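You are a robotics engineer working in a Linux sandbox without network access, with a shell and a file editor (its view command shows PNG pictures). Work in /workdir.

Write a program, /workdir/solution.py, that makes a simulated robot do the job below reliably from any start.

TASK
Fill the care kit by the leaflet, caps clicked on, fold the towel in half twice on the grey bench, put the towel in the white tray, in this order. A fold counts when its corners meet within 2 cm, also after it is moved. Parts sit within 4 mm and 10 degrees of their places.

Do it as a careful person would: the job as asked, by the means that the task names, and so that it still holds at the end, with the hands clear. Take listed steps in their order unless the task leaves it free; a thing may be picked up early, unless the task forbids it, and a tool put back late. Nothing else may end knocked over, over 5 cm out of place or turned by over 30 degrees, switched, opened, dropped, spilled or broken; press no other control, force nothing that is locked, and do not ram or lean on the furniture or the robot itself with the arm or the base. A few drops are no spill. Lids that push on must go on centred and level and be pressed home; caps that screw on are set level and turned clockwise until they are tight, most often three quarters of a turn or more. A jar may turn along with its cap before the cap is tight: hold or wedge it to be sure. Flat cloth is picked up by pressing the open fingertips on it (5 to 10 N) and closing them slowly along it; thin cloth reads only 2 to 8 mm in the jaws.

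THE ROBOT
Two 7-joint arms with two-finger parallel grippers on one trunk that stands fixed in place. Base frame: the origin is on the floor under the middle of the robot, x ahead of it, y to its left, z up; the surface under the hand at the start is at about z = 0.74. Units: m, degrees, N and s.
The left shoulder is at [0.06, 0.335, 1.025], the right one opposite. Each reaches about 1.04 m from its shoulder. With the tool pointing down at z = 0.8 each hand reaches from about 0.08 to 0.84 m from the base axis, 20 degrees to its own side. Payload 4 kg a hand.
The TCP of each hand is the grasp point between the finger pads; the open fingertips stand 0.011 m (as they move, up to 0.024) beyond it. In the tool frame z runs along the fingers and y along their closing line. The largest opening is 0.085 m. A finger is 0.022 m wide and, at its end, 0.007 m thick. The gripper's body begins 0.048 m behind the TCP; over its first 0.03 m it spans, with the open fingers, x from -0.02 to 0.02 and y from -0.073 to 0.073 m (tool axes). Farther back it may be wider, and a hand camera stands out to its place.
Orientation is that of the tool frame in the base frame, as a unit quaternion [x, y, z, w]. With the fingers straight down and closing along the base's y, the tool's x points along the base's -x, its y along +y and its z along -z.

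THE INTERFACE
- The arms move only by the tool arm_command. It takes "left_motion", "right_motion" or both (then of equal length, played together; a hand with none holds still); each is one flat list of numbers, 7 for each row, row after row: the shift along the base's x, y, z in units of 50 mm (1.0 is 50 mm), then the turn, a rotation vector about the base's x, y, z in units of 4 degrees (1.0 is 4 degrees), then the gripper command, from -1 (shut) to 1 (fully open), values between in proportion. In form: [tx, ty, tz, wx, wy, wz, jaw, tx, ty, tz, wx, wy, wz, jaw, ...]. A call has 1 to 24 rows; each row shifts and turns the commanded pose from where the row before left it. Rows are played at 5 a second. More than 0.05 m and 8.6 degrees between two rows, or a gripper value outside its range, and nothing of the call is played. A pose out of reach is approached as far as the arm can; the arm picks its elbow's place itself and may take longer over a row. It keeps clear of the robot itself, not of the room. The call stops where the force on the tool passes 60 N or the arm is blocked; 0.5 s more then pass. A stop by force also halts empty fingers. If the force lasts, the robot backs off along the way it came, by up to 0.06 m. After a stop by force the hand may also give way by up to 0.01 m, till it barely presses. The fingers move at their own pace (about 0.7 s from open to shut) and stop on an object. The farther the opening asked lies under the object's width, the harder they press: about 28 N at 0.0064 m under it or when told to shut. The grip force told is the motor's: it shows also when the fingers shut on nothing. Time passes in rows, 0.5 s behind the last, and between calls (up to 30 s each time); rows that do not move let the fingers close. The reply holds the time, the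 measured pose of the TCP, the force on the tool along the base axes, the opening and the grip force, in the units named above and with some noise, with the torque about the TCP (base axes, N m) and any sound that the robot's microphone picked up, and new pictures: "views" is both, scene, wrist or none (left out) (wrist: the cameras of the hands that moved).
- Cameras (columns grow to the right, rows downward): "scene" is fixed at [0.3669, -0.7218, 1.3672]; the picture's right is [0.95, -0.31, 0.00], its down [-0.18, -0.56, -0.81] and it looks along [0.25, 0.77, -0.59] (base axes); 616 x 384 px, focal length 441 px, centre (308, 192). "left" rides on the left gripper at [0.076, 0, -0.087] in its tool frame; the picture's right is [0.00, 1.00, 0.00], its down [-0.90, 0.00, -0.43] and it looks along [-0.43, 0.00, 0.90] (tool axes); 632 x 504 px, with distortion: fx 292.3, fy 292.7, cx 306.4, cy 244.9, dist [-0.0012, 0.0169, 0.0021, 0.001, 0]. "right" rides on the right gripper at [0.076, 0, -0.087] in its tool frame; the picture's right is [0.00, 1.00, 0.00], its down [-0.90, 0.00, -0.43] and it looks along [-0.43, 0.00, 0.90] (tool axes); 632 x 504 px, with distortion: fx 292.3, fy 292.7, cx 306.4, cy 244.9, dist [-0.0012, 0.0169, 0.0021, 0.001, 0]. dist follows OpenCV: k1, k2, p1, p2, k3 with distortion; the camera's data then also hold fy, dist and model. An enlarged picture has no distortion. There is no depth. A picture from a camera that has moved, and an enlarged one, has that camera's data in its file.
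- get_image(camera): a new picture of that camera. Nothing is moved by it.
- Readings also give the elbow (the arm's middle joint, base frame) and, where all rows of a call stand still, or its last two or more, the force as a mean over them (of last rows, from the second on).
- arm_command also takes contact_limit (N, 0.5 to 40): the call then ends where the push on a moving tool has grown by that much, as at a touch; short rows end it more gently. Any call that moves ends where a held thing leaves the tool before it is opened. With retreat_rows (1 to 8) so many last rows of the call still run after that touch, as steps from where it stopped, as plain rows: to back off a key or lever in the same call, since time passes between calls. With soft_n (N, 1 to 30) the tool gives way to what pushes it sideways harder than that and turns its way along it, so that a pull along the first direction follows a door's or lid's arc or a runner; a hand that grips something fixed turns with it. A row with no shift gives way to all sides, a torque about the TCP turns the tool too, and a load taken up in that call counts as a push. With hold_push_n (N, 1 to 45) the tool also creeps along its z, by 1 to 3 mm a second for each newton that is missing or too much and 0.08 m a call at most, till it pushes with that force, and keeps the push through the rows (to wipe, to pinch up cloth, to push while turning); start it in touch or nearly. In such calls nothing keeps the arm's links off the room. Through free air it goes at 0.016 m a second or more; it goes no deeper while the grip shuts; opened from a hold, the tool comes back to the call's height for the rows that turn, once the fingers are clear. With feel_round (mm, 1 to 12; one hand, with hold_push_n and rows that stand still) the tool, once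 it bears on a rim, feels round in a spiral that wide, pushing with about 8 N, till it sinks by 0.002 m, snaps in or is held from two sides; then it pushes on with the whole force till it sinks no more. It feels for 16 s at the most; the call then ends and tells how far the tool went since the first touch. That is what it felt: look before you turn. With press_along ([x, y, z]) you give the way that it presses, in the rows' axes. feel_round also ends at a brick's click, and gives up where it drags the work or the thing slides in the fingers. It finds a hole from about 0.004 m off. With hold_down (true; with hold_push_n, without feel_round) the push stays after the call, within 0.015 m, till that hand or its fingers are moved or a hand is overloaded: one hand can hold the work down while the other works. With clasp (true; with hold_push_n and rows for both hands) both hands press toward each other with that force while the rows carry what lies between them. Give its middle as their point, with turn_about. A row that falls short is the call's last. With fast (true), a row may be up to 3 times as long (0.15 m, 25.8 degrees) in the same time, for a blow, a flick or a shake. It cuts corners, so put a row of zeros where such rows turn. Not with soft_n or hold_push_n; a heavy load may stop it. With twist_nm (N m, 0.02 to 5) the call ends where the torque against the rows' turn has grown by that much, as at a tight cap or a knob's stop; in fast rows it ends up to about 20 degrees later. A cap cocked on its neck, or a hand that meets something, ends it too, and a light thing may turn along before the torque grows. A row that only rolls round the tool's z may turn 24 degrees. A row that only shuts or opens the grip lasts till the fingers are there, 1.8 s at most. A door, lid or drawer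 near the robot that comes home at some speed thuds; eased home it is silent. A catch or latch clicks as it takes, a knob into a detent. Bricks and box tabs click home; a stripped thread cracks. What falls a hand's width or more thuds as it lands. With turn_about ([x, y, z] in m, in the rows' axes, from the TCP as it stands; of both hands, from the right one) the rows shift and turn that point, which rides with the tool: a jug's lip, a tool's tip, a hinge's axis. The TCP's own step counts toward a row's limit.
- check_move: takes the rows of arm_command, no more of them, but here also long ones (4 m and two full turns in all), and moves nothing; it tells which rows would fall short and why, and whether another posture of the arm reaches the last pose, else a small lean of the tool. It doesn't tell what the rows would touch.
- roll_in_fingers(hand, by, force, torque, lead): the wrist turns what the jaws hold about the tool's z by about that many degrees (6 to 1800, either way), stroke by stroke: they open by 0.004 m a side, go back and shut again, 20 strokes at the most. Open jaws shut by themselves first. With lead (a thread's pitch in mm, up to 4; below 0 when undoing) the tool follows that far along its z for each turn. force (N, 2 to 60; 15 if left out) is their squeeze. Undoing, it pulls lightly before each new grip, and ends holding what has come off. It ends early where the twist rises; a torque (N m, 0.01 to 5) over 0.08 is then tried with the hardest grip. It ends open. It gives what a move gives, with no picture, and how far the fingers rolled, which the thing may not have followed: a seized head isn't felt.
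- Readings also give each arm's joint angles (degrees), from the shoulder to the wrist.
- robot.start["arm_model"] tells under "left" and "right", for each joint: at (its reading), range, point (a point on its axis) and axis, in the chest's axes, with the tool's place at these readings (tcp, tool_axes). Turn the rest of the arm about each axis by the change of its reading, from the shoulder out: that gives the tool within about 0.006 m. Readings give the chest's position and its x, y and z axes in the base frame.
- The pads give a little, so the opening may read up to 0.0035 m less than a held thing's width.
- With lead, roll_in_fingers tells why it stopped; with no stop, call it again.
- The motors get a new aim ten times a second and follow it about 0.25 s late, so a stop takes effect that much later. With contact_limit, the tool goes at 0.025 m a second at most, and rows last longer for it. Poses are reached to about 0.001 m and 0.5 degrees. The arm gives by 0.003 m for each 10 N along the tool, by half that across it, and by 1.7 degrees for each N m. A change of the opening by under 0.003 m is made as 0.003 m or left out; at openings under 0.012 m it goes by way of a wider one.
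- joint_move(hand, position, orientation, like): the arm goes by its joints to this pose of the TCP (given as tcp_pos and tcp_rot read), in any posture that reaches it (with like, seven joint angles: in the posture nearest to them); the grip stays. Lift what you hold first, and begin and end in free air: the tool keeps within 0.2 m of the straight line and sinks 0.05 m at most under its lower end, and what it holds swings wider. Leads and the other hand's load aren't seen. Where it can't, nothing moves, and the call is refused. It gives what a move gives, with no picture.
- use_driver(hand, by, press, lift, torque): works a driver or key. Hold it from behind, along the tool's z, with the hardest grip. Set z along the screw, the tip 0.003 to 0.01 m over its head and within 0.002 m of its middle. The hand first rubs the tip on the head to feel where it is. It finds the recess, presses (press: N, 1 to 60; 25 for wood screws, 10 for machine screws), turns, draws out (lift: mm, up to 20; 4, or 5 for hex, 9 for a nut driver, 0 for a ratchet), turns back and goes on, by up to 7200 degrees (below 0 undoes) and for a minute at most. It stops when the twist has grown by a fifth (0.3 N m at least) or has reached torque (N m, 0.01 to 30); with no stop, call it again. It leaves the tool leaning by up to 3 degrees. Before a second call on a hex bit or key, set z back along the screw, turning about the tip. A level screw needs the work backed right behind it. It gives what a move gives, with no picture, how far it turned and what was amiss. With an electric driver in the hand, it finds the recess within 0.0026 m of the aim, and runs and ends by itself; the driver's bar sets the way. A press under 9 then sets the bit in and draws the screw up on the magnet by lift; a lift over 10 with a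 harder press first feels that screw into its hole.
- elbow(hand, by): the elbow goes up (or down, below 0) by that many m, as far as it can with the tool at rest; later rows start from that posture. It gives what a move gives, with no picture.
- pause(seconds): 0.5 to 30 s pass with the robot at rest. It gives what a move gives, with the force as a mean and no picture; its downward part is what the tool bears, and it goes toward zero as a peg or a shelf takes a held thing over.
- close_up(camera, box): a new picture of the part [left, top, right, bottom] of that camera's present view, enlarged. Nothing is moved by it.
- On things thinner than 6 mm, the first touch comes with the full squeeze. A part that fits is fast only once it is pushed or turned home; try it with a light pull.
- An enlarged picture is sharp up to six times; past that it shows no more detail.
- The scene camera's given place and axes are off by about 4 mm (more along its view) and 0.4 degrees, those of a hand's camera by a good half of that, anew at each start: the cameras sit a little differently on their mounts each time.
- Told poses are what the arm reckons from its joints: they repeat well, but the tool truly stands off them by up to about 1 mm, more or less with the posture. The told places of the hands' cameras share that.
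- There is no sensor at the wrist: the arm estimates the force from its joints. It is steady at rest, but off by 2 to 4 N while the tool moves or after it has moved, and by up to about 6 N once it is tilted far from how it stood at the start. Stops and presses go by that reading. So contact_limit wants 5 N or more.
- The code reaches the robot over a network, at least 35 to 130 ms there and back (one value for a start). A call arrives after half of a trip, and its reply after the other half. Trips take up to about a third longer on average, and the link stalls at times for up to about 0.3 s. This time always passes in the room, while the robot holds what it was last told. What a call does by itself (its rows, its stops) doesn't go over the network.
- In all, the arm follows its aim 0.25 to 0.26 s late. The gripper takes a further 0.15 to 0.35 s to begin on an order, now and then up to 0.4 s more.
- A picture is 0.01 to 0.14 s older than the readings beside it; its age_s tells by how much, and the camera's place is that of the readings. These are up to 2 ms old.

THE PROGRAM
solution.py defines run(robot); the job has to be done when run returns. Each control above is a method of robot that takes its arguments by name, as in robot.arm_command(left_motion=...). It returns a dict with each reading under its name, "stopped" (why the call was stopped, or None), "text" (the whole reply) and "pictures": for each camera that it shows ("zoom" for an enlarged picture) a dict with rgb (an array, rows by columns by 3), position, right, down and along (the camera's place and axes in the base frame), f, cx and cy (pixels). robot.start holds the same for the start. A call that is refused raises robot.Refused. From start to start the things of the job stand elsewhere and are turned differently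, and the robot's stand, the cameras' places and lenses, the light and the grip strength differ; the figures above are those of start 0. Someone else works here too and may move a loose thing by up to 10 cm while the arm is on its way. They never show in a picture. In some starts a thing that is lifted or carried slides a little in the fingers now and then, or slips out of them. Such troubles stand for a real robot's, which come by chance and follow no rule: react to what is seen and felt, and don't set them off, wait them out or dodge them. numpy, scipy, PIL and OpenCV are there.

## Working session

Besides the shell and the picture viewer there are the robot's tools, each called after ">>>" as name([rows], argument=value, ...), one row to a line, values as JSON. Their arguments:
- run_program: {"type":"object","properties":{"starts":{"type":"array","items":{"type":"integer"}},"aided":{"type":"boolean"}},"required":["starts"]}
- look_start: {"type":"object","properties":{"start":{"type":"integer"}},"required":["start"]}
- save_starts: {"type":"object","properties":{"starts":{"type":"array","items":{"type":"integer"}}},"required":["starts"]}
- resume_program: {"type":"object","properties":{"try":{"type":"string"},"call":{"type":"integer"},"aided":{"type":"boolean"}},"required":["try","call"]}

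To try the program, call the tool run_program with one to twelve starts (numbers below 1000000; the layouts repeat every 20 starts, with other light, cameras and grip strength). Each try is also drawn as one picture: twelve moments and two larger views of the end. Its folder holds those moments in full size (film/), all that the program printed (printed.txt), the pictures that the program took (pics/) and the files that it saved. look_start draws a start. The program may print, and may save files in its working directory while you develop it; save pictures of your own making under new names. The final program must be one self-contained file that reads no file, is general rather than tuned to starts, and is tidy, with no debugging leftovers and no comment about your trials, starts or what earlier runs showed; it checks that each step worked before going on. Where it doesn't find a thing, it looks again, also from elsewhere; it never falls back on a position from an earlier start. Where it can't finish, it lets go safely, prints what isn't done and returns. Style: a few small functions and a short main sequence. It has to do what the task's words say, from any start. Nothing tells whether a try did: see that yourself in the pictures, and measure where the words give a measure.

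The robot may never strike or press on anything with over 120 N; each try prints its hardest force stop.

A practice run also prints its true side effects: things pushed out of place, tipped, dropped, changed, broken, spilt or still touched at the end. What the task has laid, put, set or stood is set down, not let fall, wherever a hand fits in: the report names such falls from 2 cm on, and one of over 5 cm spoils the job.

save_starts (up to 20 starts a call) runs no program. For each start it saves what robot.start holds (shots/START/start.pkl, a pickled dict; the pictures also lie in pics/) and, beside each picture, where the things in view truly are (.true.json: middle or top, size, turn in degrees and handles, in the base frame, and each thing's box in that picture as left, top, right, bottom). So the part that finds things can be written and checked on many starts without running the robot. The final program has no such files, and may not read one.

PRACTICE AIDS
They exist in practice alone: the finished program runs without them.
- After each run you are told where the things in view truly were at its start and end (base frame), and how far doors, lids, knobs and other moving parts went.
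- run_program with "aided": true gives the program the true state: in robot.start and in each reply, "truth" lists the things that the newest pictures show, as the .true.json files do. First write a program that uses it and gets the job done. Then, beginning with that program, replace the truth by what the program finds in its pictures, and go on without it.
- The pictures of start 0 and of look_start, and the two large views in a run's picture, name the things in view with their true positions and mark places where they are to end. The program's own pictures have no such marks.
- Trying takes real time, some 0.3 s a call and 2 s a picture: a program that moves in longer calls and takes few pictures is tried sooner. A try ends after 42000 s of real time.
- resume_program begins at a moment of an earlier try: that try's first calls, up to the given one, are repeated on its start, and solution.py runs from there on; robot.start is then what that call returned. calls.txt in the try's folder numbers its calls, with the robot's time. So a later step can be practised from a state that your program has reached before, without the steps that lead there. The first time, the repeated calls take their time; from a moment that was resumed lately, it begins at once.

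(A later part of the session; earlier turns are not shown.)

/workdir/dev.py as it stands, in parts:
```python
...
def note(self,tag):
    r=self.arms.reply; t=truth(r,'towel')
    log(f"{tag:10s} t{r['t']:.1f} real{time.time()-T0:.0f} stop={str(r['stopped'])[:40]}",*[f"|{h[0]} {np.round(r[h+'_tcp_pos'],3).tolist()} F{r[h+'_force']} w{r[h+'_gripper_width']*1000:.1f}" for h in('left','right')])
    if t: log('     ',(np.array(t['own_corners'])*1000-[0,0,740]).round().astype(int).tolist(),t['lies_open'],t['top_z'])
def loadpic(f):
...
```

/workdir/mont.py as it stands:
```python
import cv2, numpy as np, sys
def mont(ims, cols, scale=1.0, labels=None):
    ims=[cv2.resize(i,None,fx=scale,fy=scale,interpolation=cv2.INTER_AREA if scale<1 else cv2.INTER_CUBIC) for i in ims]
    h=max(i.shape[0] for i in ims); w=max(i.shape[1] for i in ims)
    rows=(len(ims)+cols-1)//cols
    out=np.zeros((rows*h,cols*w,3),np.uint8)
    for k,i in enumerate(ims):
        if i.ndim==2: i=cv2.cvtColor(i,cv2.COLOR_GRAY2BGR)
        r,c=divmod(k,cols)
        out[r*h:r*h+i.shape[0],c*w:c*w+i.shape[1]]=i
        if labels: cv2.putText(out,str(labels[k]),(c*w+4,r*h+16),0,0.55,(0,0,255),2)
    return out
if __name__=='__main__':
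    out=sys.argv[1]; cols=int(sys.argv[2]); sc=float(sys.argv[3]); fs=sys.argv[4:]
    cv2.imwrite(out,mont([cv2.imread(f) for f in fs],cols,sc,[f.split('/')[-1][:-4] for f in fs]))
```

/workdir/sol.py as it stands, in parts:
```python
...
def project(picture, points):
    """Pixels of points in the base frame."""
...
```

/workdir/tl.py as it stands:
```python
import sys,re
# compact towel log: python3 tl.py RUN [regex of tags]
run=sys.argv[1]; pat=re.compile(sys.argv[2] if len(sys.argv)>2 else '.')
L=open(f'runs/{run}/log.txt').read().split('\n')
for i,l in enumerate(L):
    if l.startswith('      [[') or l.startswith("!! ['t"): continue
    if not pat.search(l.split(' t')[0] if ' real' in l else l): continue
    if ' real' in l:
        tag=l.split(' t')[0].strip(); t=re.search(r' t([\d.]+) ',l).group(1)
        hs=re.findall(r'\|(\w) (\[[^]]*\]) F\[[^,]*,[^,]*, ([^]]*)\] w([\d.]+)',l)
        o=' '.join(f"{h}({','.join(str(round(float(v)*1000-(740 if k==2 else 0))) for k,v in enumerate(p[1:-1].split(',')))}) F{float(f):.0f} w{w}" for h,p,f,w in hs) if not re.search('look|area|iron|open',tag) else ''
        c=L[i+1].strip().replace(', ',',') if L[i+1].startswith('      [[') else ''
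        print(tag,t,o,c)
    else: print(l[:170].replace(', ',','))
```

View /workdir/viz/a.png

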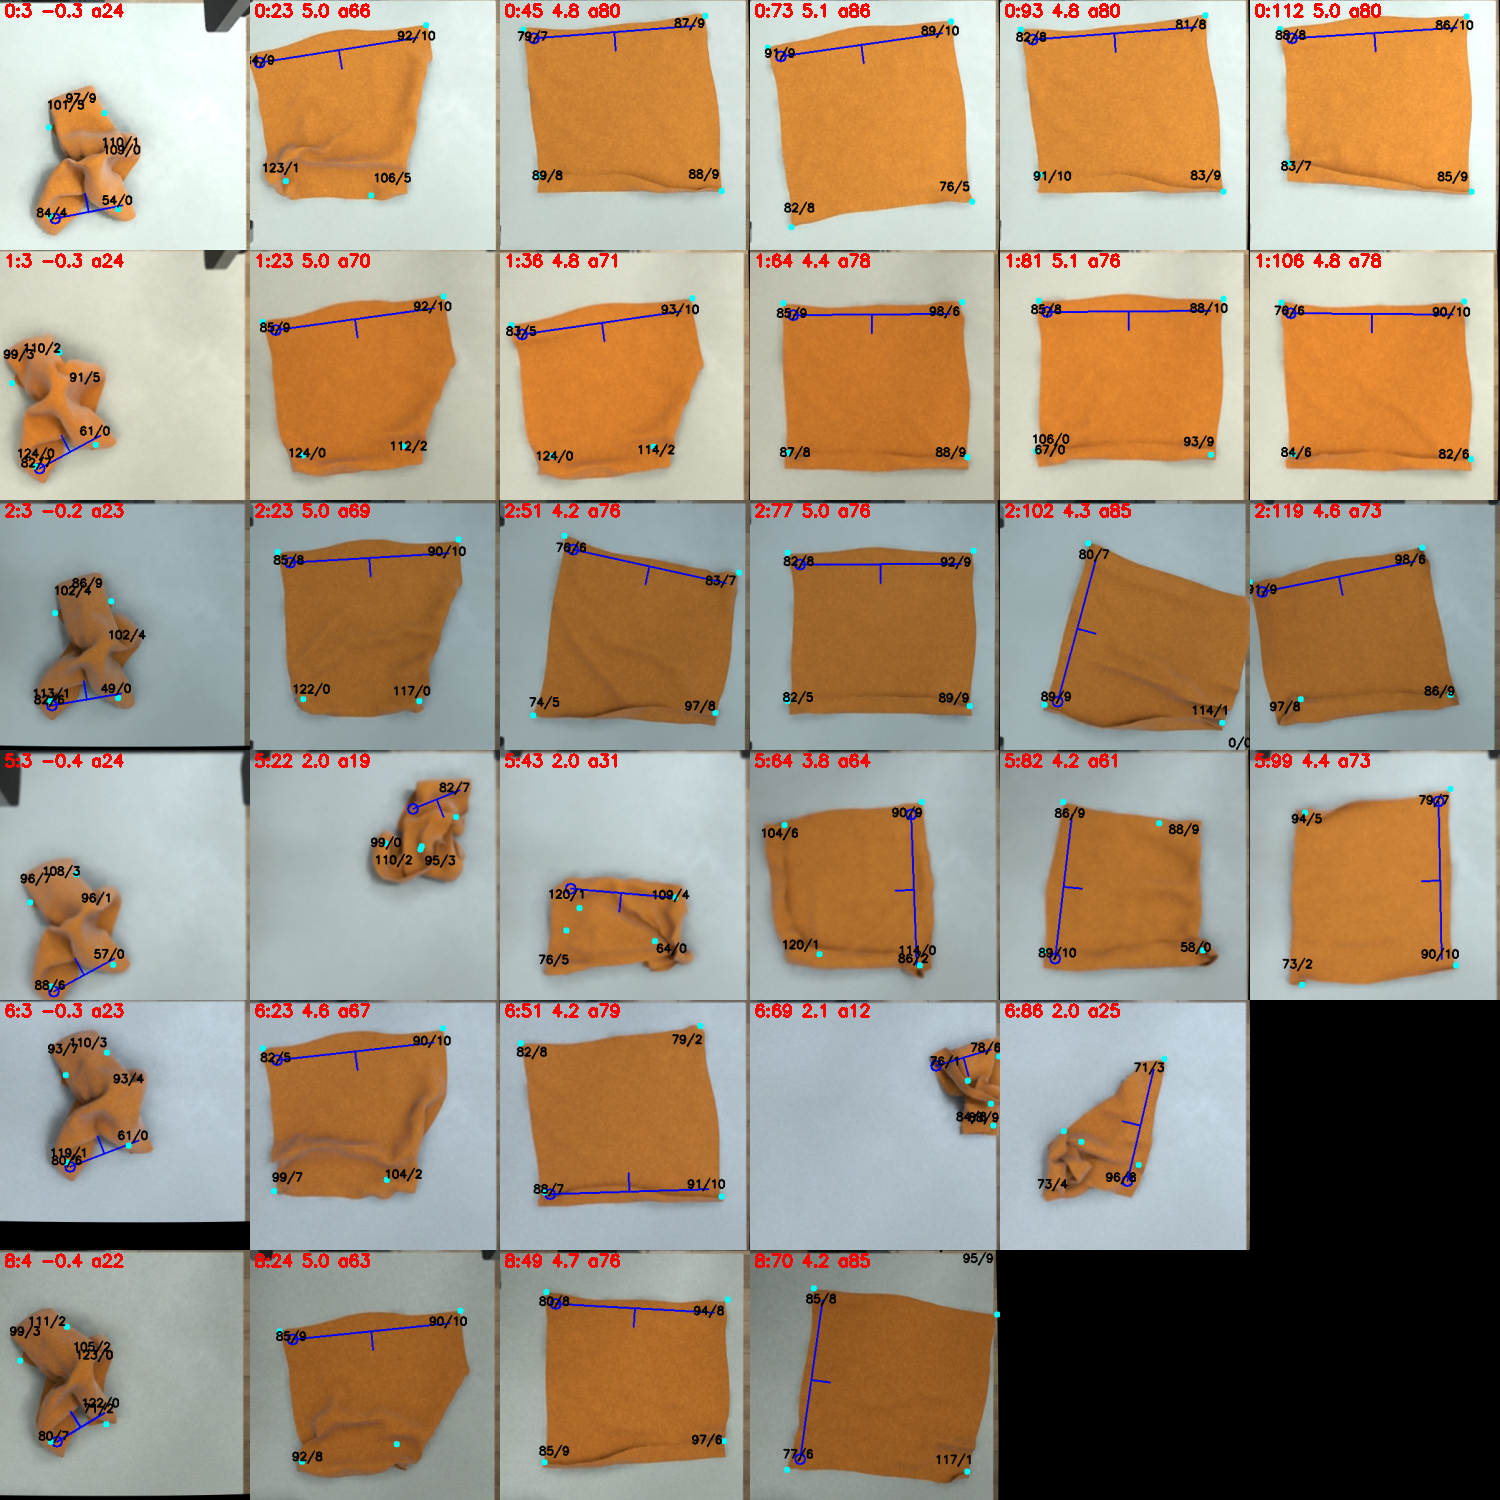

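```bash
cd /workdir; for s in 7 10 11 13 18 19; do echo "== $s"; python3 tl.py 041_start$s 'CYCLE|look|tails|SPOILT|FAILED|REFUSED|FOLD|END|!!|^arc|carried|variant|^off|gripped' | cut -c1-170; done; for s in 6 8; do echo "== $s"; python3 tl.py 041_start$s 'CYCLE|look|tails|SPOILT|FAILED|REFUSED|!!' | cut -c1-170; done
```

```text
== 7
CYCLE 0 (0.018,0.006,0.012) 1.7
look area 0.0222 8.0  [[637,-41,5],[622,64,1],[468,40,2],[494,-46,1]] 0.28 0.841
look area 0.0628 44.6  [[674,-79,12],[715,78,1],[430,145,1],[464,-109,1]] 0.75 0.769
look area 0.0639 112.4  [[532,-112,1],[689,-70,1],[715,216,18],[500,180,1]] 0.76 0.766
look area 0.0786 169.0  [[728,-75,13],[469,-34,3],[514,261,12],[758,216,11]] 0.94 0.767
look area 0.0826 204.1  [[728,-57,9],[729,205,7],[437,216,1],[438,-79,1]] 0.97 0.758
arc 243.8 l(590,203,132) F-1 w1.2 r(591,-60,132) F-1 w1.5 [[422,-66,15],[425,211,6],[590,219,107],[590,-75,119]] 0.61 0.859
tails [26,20]
FOLD1 255.1 l(511,10,351) F1 w85.3 r(482,-309,280) F-2 w83.7 [[420,-72,13],[429,210,6],[480,210,12],[427,-65,3]] 0.51 0.759
gripped 274.1 l(467,272,36) F1 w3.7 r(481,-551,280) F0 w83.7 [[431,3,14],[448,265,49],[473,282,47],[438,10,3]] 0.49 0.789
off 282.6 l(472,-12,130) F0 w17.7 r(481,-551,280) F0 w83.7 [[431,-2,9],[441,-9,10],[475,-24,1],[438,10,3]] 0.26 0.777
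F2 variant 0
FOLD2 284.5 l(439,70,350) F1 w85.3 r(481,-311,280) F-0 w83.7 [[431,-2,9],[441,-9,10],[475,-24,1],[438,10,3]] 0.26 0.777
carried 306.7 l(419,550,308) F0 w85.3 r(541,98,242) F-1 w7.7 [[529,80,235],[529,79,258],[536,94,218],[533,92,230]] 0.15 0.998
END 314.3 l(419,550,308) F1 w85.3 r(454,18,122) F0 w60.1 [[430,6,16],[422,1,12],[455,-3,5],[437,20,12]] 0.24 0.772
CYCLE 1 (0.006,0.012,0.018) 1.15
look area 0.0202 317.4  [[430,6,16],[422,1,12],[455,-3,5],[437,20,12]] 0.24 0.772
look area 0.0309 357.4  [[505,-46,2],[609,-63,7],[559,31,5],[482,63,15]] 0.38 0.77
look area 0.0293 392.1  [[566,-42,12],[460,118,8],[463,50,1],[671,-48,16]] 0.35 0.769
look area 0.0429 426.0  [[436,-46,11],[702,20,31],[714,-51,24],[466,-154,16]] 0.51 0.771
look area 0.0472 463.8  [[741,50,9],[442,71,1],[447,-46,1],[726,-58,8]] 0.57 0.767
look area 0.0631 500.8  [[445,174,10],[681,149,3],[668,-65,4],[447,-49,18]] 0.75 0.767
FAILED the towel could not be spread out
== 10
CYCLE 0 (0.006,0.012,0.018) 1.4
look area 0.0223 8.1  [[502,-66,4],[443,29,1],[315,-55,1],[375,-122,1]] 0.28 0.84
look area 0.0646 44.3  [[508,-32,5],[524,124,3],[284,176,3],[311,-116,2]] 0.76 0.766
arc 94.8 l(439,208,132) F1 w2.0 r(424,-64,131) F-0 w2.0 [[266,-74,13],[276,207,1],[439,215,114],[424,-59,121]] 0.61 0.874
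tails [26,21]
FOLD1 105.5 l(349,11,352) F0 w83.2 r(480,-309,279) F-1 w84.0 [[248,-73,12],[281,215,1],[291,205,15],[270,-51,14]] 0.5 0.766
gripped 125.4 l(314,272,36) F0 w11.7 r(480,-549,279) F-0 w84.0 [[275,-1,12],[282,261,11],[285,269,38],[295,25,14]] 0.49 0.778
off 134.6 l(304,-13,130) F-0 w18.5 r(480,-549,279) F1 w84.0 [[276,-5,7],[272,34,27],[274,-2,8],[305,11,4]] 0.24 0.776
F2 variant 1
FOLD2 144.7 l(284,69,353) F-0 w84.7 r(480,-311,279) F-1 w84.0 [[276,-5,7],[272,34,27],[274,-2,8],[305,11,4]] 0.24 0.776
carried 174.4 l(420,548,312) F1 w84.7 r(383,97,244) F-0 w6.4 [[369,73,227],[385,101,243],[380,90,250],[395,107,228]] 0.15 1.0
END 182.0 l(420,548,312) F1 w84.7 r(296,14,122) F-1 w60.5 [[288,-13,11],[290,28,26],[270,1,24],[303,22,13]] 0.23 0.783
CYCLE 1 (0.012,0.018,0.006) 1.7
look area 0.0194 192.5  [[288,-13,11],[290,28,26],[270,1,24],[303,22,13]] 0.23 0.783
!! fell short {'left': [0.53,0.078,0.771,270.0,-0.0,-16.876,0.06],'right': [0.53,-0.051,0.771,270.0,0.0,16.876,0.06]}
!! fell short {'left': [0.532,0.076,0.868,270.41,0.059,-16.432,0.06],'right': [0.53,-0.051,0.861,270.327,-0.209,16.26,0.06]}
look area 0.0325 234.4  [[348,-50,1],[496,-51,7],[422,96,8],[342,87,14]] 0.39 0.772
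look area 0.0416 268.4  [[491,-138,12],[262,33,1],[291,17,7],[508,-58,19]] 0.5 0.764
look area 0.0480 311.7  [[576,-122,3],[526,167,14],[549,151,1],[321,-5,23]] 0.56 0.774
look area 0.0313 343.8  [[368,117,1],[503,188,8],[490,176,41],[543,-52,3]] 0.38 0.781
look area 0.0444 380.7  [[526,124,1],[337,93,14],[384,-62,3],[504,-122,4]] 0.52 0.765
FAILED the towel could not be spread out
== 11
CYCLE 0 (0.006,0.012,0.018) 1.7
look area 0.0226 8.3  [[445,-44,1],[458,54,1],[290,58,1],[308,-30,1]] 0.28 0.833
look area 0.0647 45.7  [[551,-45,13],[528,94,1],[290,179,1],[326,-110,1]] 0.77 0.762
arc 97.4 l(430,207,132) F-1 w2.0 r(438,-64,132) F1 w1.7 [[277,-54,13],[304,232,1],[447,215,83],[439,-78,120]] 0.57 0.86
tails [63,20]
FOLD1 108.8 l(349,10,352) F-0 w84.0 r(479,-309,280) F1 w83.6 [[279,-55,11],[297,234,1],[397,209,6],[275,-52,14]] 0.47 0.774
gripped 133.4 l(334,272,36) F-0 w2.4 r(478,-551,280) F0 w83.6 [[298,-2,9],[306,263,11],[402,264,6],[295,0,12]] 0.45 0.774
off 142.4 l(336,-10,130) F0 w18.4 r(478,-551,280) F1 w83.6 [[298,-4,3],[297,25,29],[407,9,5],[295,-4,5]] 0.26 0.769
F2 variant 0
FOLD2 144.4 l(304,72,351) F-1 w85.3 r(478,-309,280) F1 w83.6 [[298,-4,3],[297,25,29],[407,9,5],[295,-4,5]] 0.26 0.769
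carried 169.8 l(421,549,309) F1 w85.3 r(400,101,245) F-0 w4.1 [[383,82,234],[398,102,248],[452,98,187],[386,87,241]] 0.13 1.008
END 177.5 l(421,549,309) F1 w85.3 r(315,17,123) F1 w60.5 [[302,-7,11],[301,28,36],[397,15,11],[307,-10,23]] 0.19 0.786
CYCLE 1 (0.012,0.018,0.006) 1.15
look area 0.0156 181.3  [[302,-7,11],[301,28,36],[397,15,11],[307,-10,23]] 0.19 0.786
look area 0.0179 223.4  [[395,27,1],[544,-76,22],[494,26,3],[427,-28,11]] 0.22 0.774
!! fell short {'left': [0.53,0.106,0.77,270.0,-0.0,-11.417,0.06],'right': [0.53,-0.052,0.77,270.0,0.0,11.417,0.06]}
!! fell short {'left': [0.532,0.105,0.87,270.244,-0.544,-11.285,0.06],'right': [0.531,-0.053,0.86,269.837,-0.552,11.116,0.06]}
look area 0.0265 260.1  [[518,-56,15],[420,50,1],[361,83,1],[451,9,9]] 0.33 0.778
look area 0.0408 293.4  [[252,74,1],[441,33,20],[506,-55,3],[309,-70,11]] 0.5 0.774
look area 0.0387 326.4  [[467,88,11],[355,45,1],[290,-14,1],[521,-32,23]] 0.47 0.778
look area 0.0437 359.0  [[383,104,5],[458,-2,11],[549,-60,16],[301,-12,18]] 0.53 0.779
FAILED the towel could not be spread out
== 13
CYCLE 0 (0.012,0.018,0.006) 1.15
look area 0.0242 7.8  [[625,-23,4],[596,74,1],[448,35,1],[487,-46,1]] 0.29 0.833
SPOILT the towel is not in the fingers
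look area 0.0174 39.6  [[493,130,6],[451,168,35],[490,206,1],[367,200,1]] 0.21 0.802
look area 0.0714 74.2  [[621,14,2],[608,150,1],[378,262,14],[348,-31,2]] 0.82 0.764
look area 0.0776 116.0  [[366,-39,10],[361,253,1],[624,268,20],[609,-26,4]] 0.9 0.76
look area 0.0741 167.2  [[363,8,10],[413,296,1],[626,257,33],[616,-24,3]] 0.86 0.773
arc 205.7 l(511,260,132) F-0 w2.0 r(511,-17,131) F-0 w1.5 [[511,-14,150],[510,261,118],[357,244,8],[383,-52,1]] 0.58 0.89
tails [29,64]
FOLD1 215.5 l(434,61,352) F-2 w85.3 r(480,-260,280) F-1 w82.7 [[393,-52,3],[367,225,5],[355,243,8],[377,-53,1]] 0.53 0.755
gripped 234.8 l(401,323,37) F-1 w2.8 r(480,-552,280) F-0 w83.2 [[378,38,3],[378,308,22],[368,324,33],[362,39,1]] 0.51 0.774
off 243.4 l(405,27,131) F1 w17.6 r(480,-552,280) F-0 w83.2 [[380,36,2],[377,52,10],[367,39,4],[363,37,1]] 0.26 0.774
F2 variant 0
FOLD2 246.2 l(374,110,352) F-2 w84.8 r(480,-273,280) F-1 w83.2 [[380,36,2],[377,52,10],[367,39,4],[363,37,1]] 0.26 0.774
carried 275.0 l(421,550,309) F-1 w84.8 r(466,144,244) F-1 w7.1 [[459,133,221],[464,145,235],[453,126,244],[448,127,220]] 0.14 0.998
END 282.5 l(421,550,309) F-1 w84.8 r(383,58,122) F-1 w60.3 [[379,35,4],[380,53,21],[368,33,18],[368,33,1]] 0.25 0.776
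CYCLE 1 (0.018,0.006,0.012) 1.4
look area 0.0215 286.0  [[379,35,4],[380,53,21],[368,33,18],[368,33,1]] 0.25 0.776
!! fell short {'left': [0.613,0.12,0.77,270.0,-0.0,-7.125,0.06],'right': [0.613,0.003,0.77,90.0,0.0,7.125,0.06]}
!! fell short {'left': [0.614,0.12,0.865,270.162,-0.072,-6.728,0.06],'right': [0.617,0.004,0.87,90.325,-0.101,7.213,0.06]}
look area 0.0198 327.0  [[617,-17,12],[626,7,15],[607,-9,18],[476,117,1]] 0.24 0.777
look area 0.0263 358.2  [[478,-15,1],[440,78,11],[447,80,1],[587,30,18]] 0.31 0.776
look area 0.0459 395.2  [[390,146,3],[645,98,11],[661,160,3],[366,145,1]] 0.55 0.763
look area 0.0469 430.2  [[647,123,6],[368,56,6],[349,93,1],[622,127,16]] 0.54 0.759
look area 0.0525 463.2  [[377,103,2],[617,-13,2],[661,-20,19],[610,260,1]] 0.61 0.772
arc 511.5 l(523,249,132) F-1 w1.5 r(514,-10,133) F-0 w1.5 [[401,321,2],[354,37,8],[514,-22,120],[523,257,135]] 0.6 0.875
FAILED the towel could not be spread out
== 18
CYCLE 0 (0.012,0.018,0.006) 1.4
look area 0.0227 10.2  [[532,142,5],[509,238,1],[358,210,2],[391,128,1]] 0.29 0.841
look area 0.0703 45.7  [[587,165,4],[554,296,1],[339,391,2],[356,99,1]] 0.85 0.766
look area 0.0823 100.3  [[334,194,10],[431,463,-4],[664,409,6],[604,130,11]] 0.9 0.757
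look area 0.0830 161.6  [[626,411,1],[339,399,12],[333,108,1],[610,135,18]] 0.98 0.758
arc 201.9 l(486,403,134) F-1 w2.0 r(476,140,133) F-1 w1.7 [[344,443,10],[472,422,104],[476,128,118],[343,158,1]] 0.56 0.865
tails [42,58]
FOLD1 216.4 l(401,210,352) F-1 w85.1 r(480,-250,281) F-2 w85.1 [[323,444,9],[367,441,9],[375,152,5],[350,160,1]] 0.53 0.763
gripped 235.5 l(355,472,37) F0 w1.7 r(480,-550,281) F0 w85.1 [[330,471,36],[374,459,39],[353,191,5],[330,201,1]] 0.51 0.779
off 244.5 l(360,174,130) F-1 w17.5 r(480,-550,281) F0 w85.1 [[345,182,19],[384,228,4],[355,184,5],[331,195,1]] 0.28 0.775
F2 variant 1
FOLD2 249.9 l(342,260,352) F-0 w84.8 r(480,-251,281) F1 w85.1 [[345,182,19],[384,228,4],[355,184,5],[331,195,1]] 0.28 0.775
carried 278.7 l(420,549,311) F-0 w84.8 r(427,293,249) F-1 w5.9 [[425,288,235],[466,321,230],[420,287,223],[425,294,246]] 0.13 1.001
END 286.2 l(420,549,311) F-1 w84.8 r(352,207,126) F0 w59.7 [[338,194,11],[387,231,15],[342,190,3],[328,202,5]] 0.23 0.782
CYCLE 1 (0.018,0.006,0.012) 1.7
look area 0.0192 291.8  [[338,194,11],[387,231,15],[342,190,3],[328,202,5]] 0.23 0.782
look area 0.0261 335.0  [[556,165,1],[664,216,1],[472,194,4],[453,242,11]] 0.32 0.786
!! fell short {'left': [0.632,0.25,0.762,236.55,-11.047,-14.275,0.0],'right': [0.578,0.168,0.762,236.55,8.797,15.762,0.0]}
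look area 0.0557 372.6  [[530,147,1],[579,332,1],[304,311,1],[424,82,11]] 0.67 0.763
look area 0.0582 432.9  [[416,345,2],[592,410,9],[570,132,1],[361,207,8]] 0.69 0.764
look area 0.0557 494.7  [[429,369,3],[586,417,11],[581,153,14],[365,234,6]] 0.66 0.765
look area 0.0613 529.2  [[344,415,2],[351,203,1],[620,157,15],[561,391,8]] 0.73 0.761
FAILED the towel could not be spread out
== 19
CYCLE 0 (0.012,0.018,0.006) 1.7
look area 0.0225 7.4  [[542,80,6],[562,176,1],[393,190,1],[406,98,1]] 0.29 0.833
look area 0.0688 44.9  [[604,16,1],[598,207,1],[351,302,1],[346,10,1]] 0.82 0.765
arc 85.2 l(486,302,132) F0 w1.9 r(478,40,133) F-1 w1.9 [[355,10,6],[347,304,2],[485,299,107],[478,29,116]] 0.52 0.857
tails [53,67]
FOLD1 95.3 l(400,110,352) F1 w85.1 r(480,-250,280) F1 w85.1 [[353,10,7],[339,299,2],[386,292,9],[390,12,5]] 0.5 0.769
gripped 114.1 l(373,371,36) F-2 w2.4 r(481,-550,280) F-1 w85.1 [[349,92,6],[349,366,17],[395,372,34],[385,94,3]] 0.47 0.775
off 122.8 l(379,86,130) F-0 w18.4 r(481,-550,280) F0 w85.1 [[351,91,3],[350,135,22],[408,145,3],[388,92,2]] 0.26 0.777
F2 variant 1
FOLD2 130.2 l(359,167,352) F1 w85.1 r(480,-250,280) F-1 w85.1 [[351,91,3],[350,135,22],[408,145,3],[388,92,2]] 0.26 0.777
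!! stopped in row 2 (right hand): the held thing left the tool; the commanded pose is now the measured one {'right': [0.372,0.116,0.759,229.788,0.0,0.0,0.0]}
carried 152.6 l(420,550,310) F1 w85.1 r(448,207,244) F0 w4.0 [[429,189,250],[449,211,242],[483,234,216],[452,211,226]] 0.14 0.994
END 160.2 l(420,550,310) F1 w85.1 r(370,116,123) F-1 w60.0 [[352,89,27],[356,142,24],[409,144,16],[376,115,7]] 0.22 0.784
CYCLE 1 (0.018,0.006,0.012) 1.15
look area 0.0174 164.8  [[352,89,27],[356,142,24],[409,144,16],[376,115,7]] 0.22 0.784
SPOILT the towel is not in the fingers
look area 0.0191 190.3  [[326,80,7],[358,157,20],[395,127,11],[372,87,3]] 0.24 0.779
look area 0.0245 226.7  [[432,194,8],[527,174,24],[489,111,4],[417,141,6]] 0.3 0.774
look area 0.0232 260.7  [[461,21,7],[465,114,26],[538,86,5],[511,18,1]] 0.28 0.774
look area 0.0458 296.1  [[585,42,6],[598,165,1],[326,117,1],[319,80,10]] 0.56 0.759
look area 0.0492 327.3  [[351,-28,5],[304,126,19],[471,198,1],[579,37,4]] 0.59 0.771
FAILED the towel could not be spread out
== 6
CYCLE 0 (0.018,0.006,0.012) 1.4
look area 0.0232 6.8  [[609,171,4],[582,270,1],[433,236,2],[469,169,1]] 0.29 0.837
look area 0.0669 44.4  [[654,103,1],[636,284,1],[394,373,2],[426,84,1]] 0.79 0.776
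look area 0.0788 96.5  [[418,97,10],[390,385,1],[663,419,14],[656,135,8]] 0.93 0.759
!! stopped in row 9 (right hand): the held thing left the tool; the commanded pose is now the measured one {'left': [0.432,0.455,1.064,270.0,0.0,0.0,0.0],'right': 
SPOILT the towel is not in the fingers
look area 0.0120 126.7  [[439,463,-116],[549,454,15],[515,450,52],[478,414,1]] 0.2 0.801
look area 0.0253 161.8  [[443,327,8],[613,287,15],[558,166,22],[576,194,7]] 0.31 0.791
!! stopped in row 6 (right hand): the arm was blocked (hand on the other arm); the commanded pose is now the measured one {'left': [0.66,0.173,0.806,168.329,-15.698,
SPOILT stopped in row 6 (right hand): the arm was blocked (hand on the other arm); the commanded pose is now the measured one
!! fell short {'left': [0.666,0.189,0.79,170.713,-15.618,2.112,0.0],'right': [0.588,0.19,0.79,170.086,20.184,-4.642,0.0]}
!! stopped in row 1 (right hand): the arm was blocked (hand on the other arm); the commanded pose is now the measured one {'left': [0.474,0.271,1.092,180.0,9.0,-0.0,
look area 0.0222 183.6  [[419,207,9],[590,272,14],[565,203,41],[596,173,2]] 0.28 0.801
!! fell short {'left': [0.632,0.24,0.76,197.077,-3.62,-2.522,0.0],'right': [0.444,0.182,0.761,197.077,4.412,-0.055,0.0]}
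FAILED the towel could not be spread out
== 8
CYCLE 0 (0.006,0.012,0.018) 1.15
look area 0.0220 8.1  [[505,-5,4],[477,84,1],[321,21,2],[375,-54,1]] 0.29 0.84
look area 0.0633 51.4  [[537,-3,15],[509,149,2],[295,251,2],[328,-39,1]] 0.76 0.767
look area 0.0765 96.1  [[265,-12,7],[277,279,1],[504,273,13],[538,-15,10]] 0.91 0.763
look area 0.0854 135.0  [[550,-27,3],[553,262,19],[301,310,5],[259,16,1]] 0.98 0.759
look area 0.0925 189.6  [[556,-32,15],[269,25,1],[332,315,0],[580,251,10]] 0.96 0.76
look area 0.0732 223.3  [[280,-44,4],[518,-4,11],[529,185,1],[264,253,1]] 0.87 0.765
FAILED the towel could not be spread out
```

```bash
cd /workdir
for s in 0 1 2 5 6 7 8 10 11 13 18 19; do grep ' real' runs/041_start$s/log.txt | tail -1 | grep -o ' t[0-9.]* real[0-9]*'; done; ls -la --time-style=full-iso runs/041_start0/log.txt runs/041_start19/log.txt runs/041_start18/log.txt; cat > z1.py <<'EOF'
import pickle,glob,sys,cv2,numpy as np
from sol import *
from mont import mont
ims=[];lab=[]
for f in sys.argv[3:]:
    d=pickle.load(open(f,'rb')); z=d['zoom']; im=z['rgb'][:,:,::-1].copy()
    if d['truth']:
        for k,c in enumerate(d['truth']['own_corners']):
            u,v=project(z,np.array(c)); cv2.circle(im,(int(u),int(v)),6,(255,0,0),2); cv2.putText(im,f"{k}:{c[2]*1000-740:.0f}",(int(u)+6,int(v)),0,0.7,(255,0,0),2)
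    ims.append(im); lab.append(f.split('/')[1][4:]+d['tag'])
cv2.imwrite('viz/a.png',mont(ims,int(sys.argv[1]),float(sys.argv[2]),lab))
EOF
python3 z1.py 4 0.55 runs/041_start13/snap_0[0-3].pkl runs/041_start7/snap_0[0-3].pkl runs/041_start10/snap_0[0-3].pkl
```

```text
 t278.5 real2120
 t242.3 real1705
 t285.9 real2103
 t235.0 real1842
 t215.8 real1770
 t532.1 real4096
 t266.3 real1994
 t417.1 real3268
 t390.8 real3426
 t518.0 real4470
 t559.0 real4767
 t358.3 real2969
-rw-r--r-- 1 agent agent 14253 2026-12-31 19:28:56.537882772 +0000 runs/041_start0/log.txt
-rw-r--r-- 1 agent agent 27441 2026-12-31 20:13:07.105994568 +0000 runs/041_start18/log.txt
-rw-r--r-- 1 agent agent 17798 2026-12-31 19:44:12.733921416 +0000 runs/041_start19/log.txt
```

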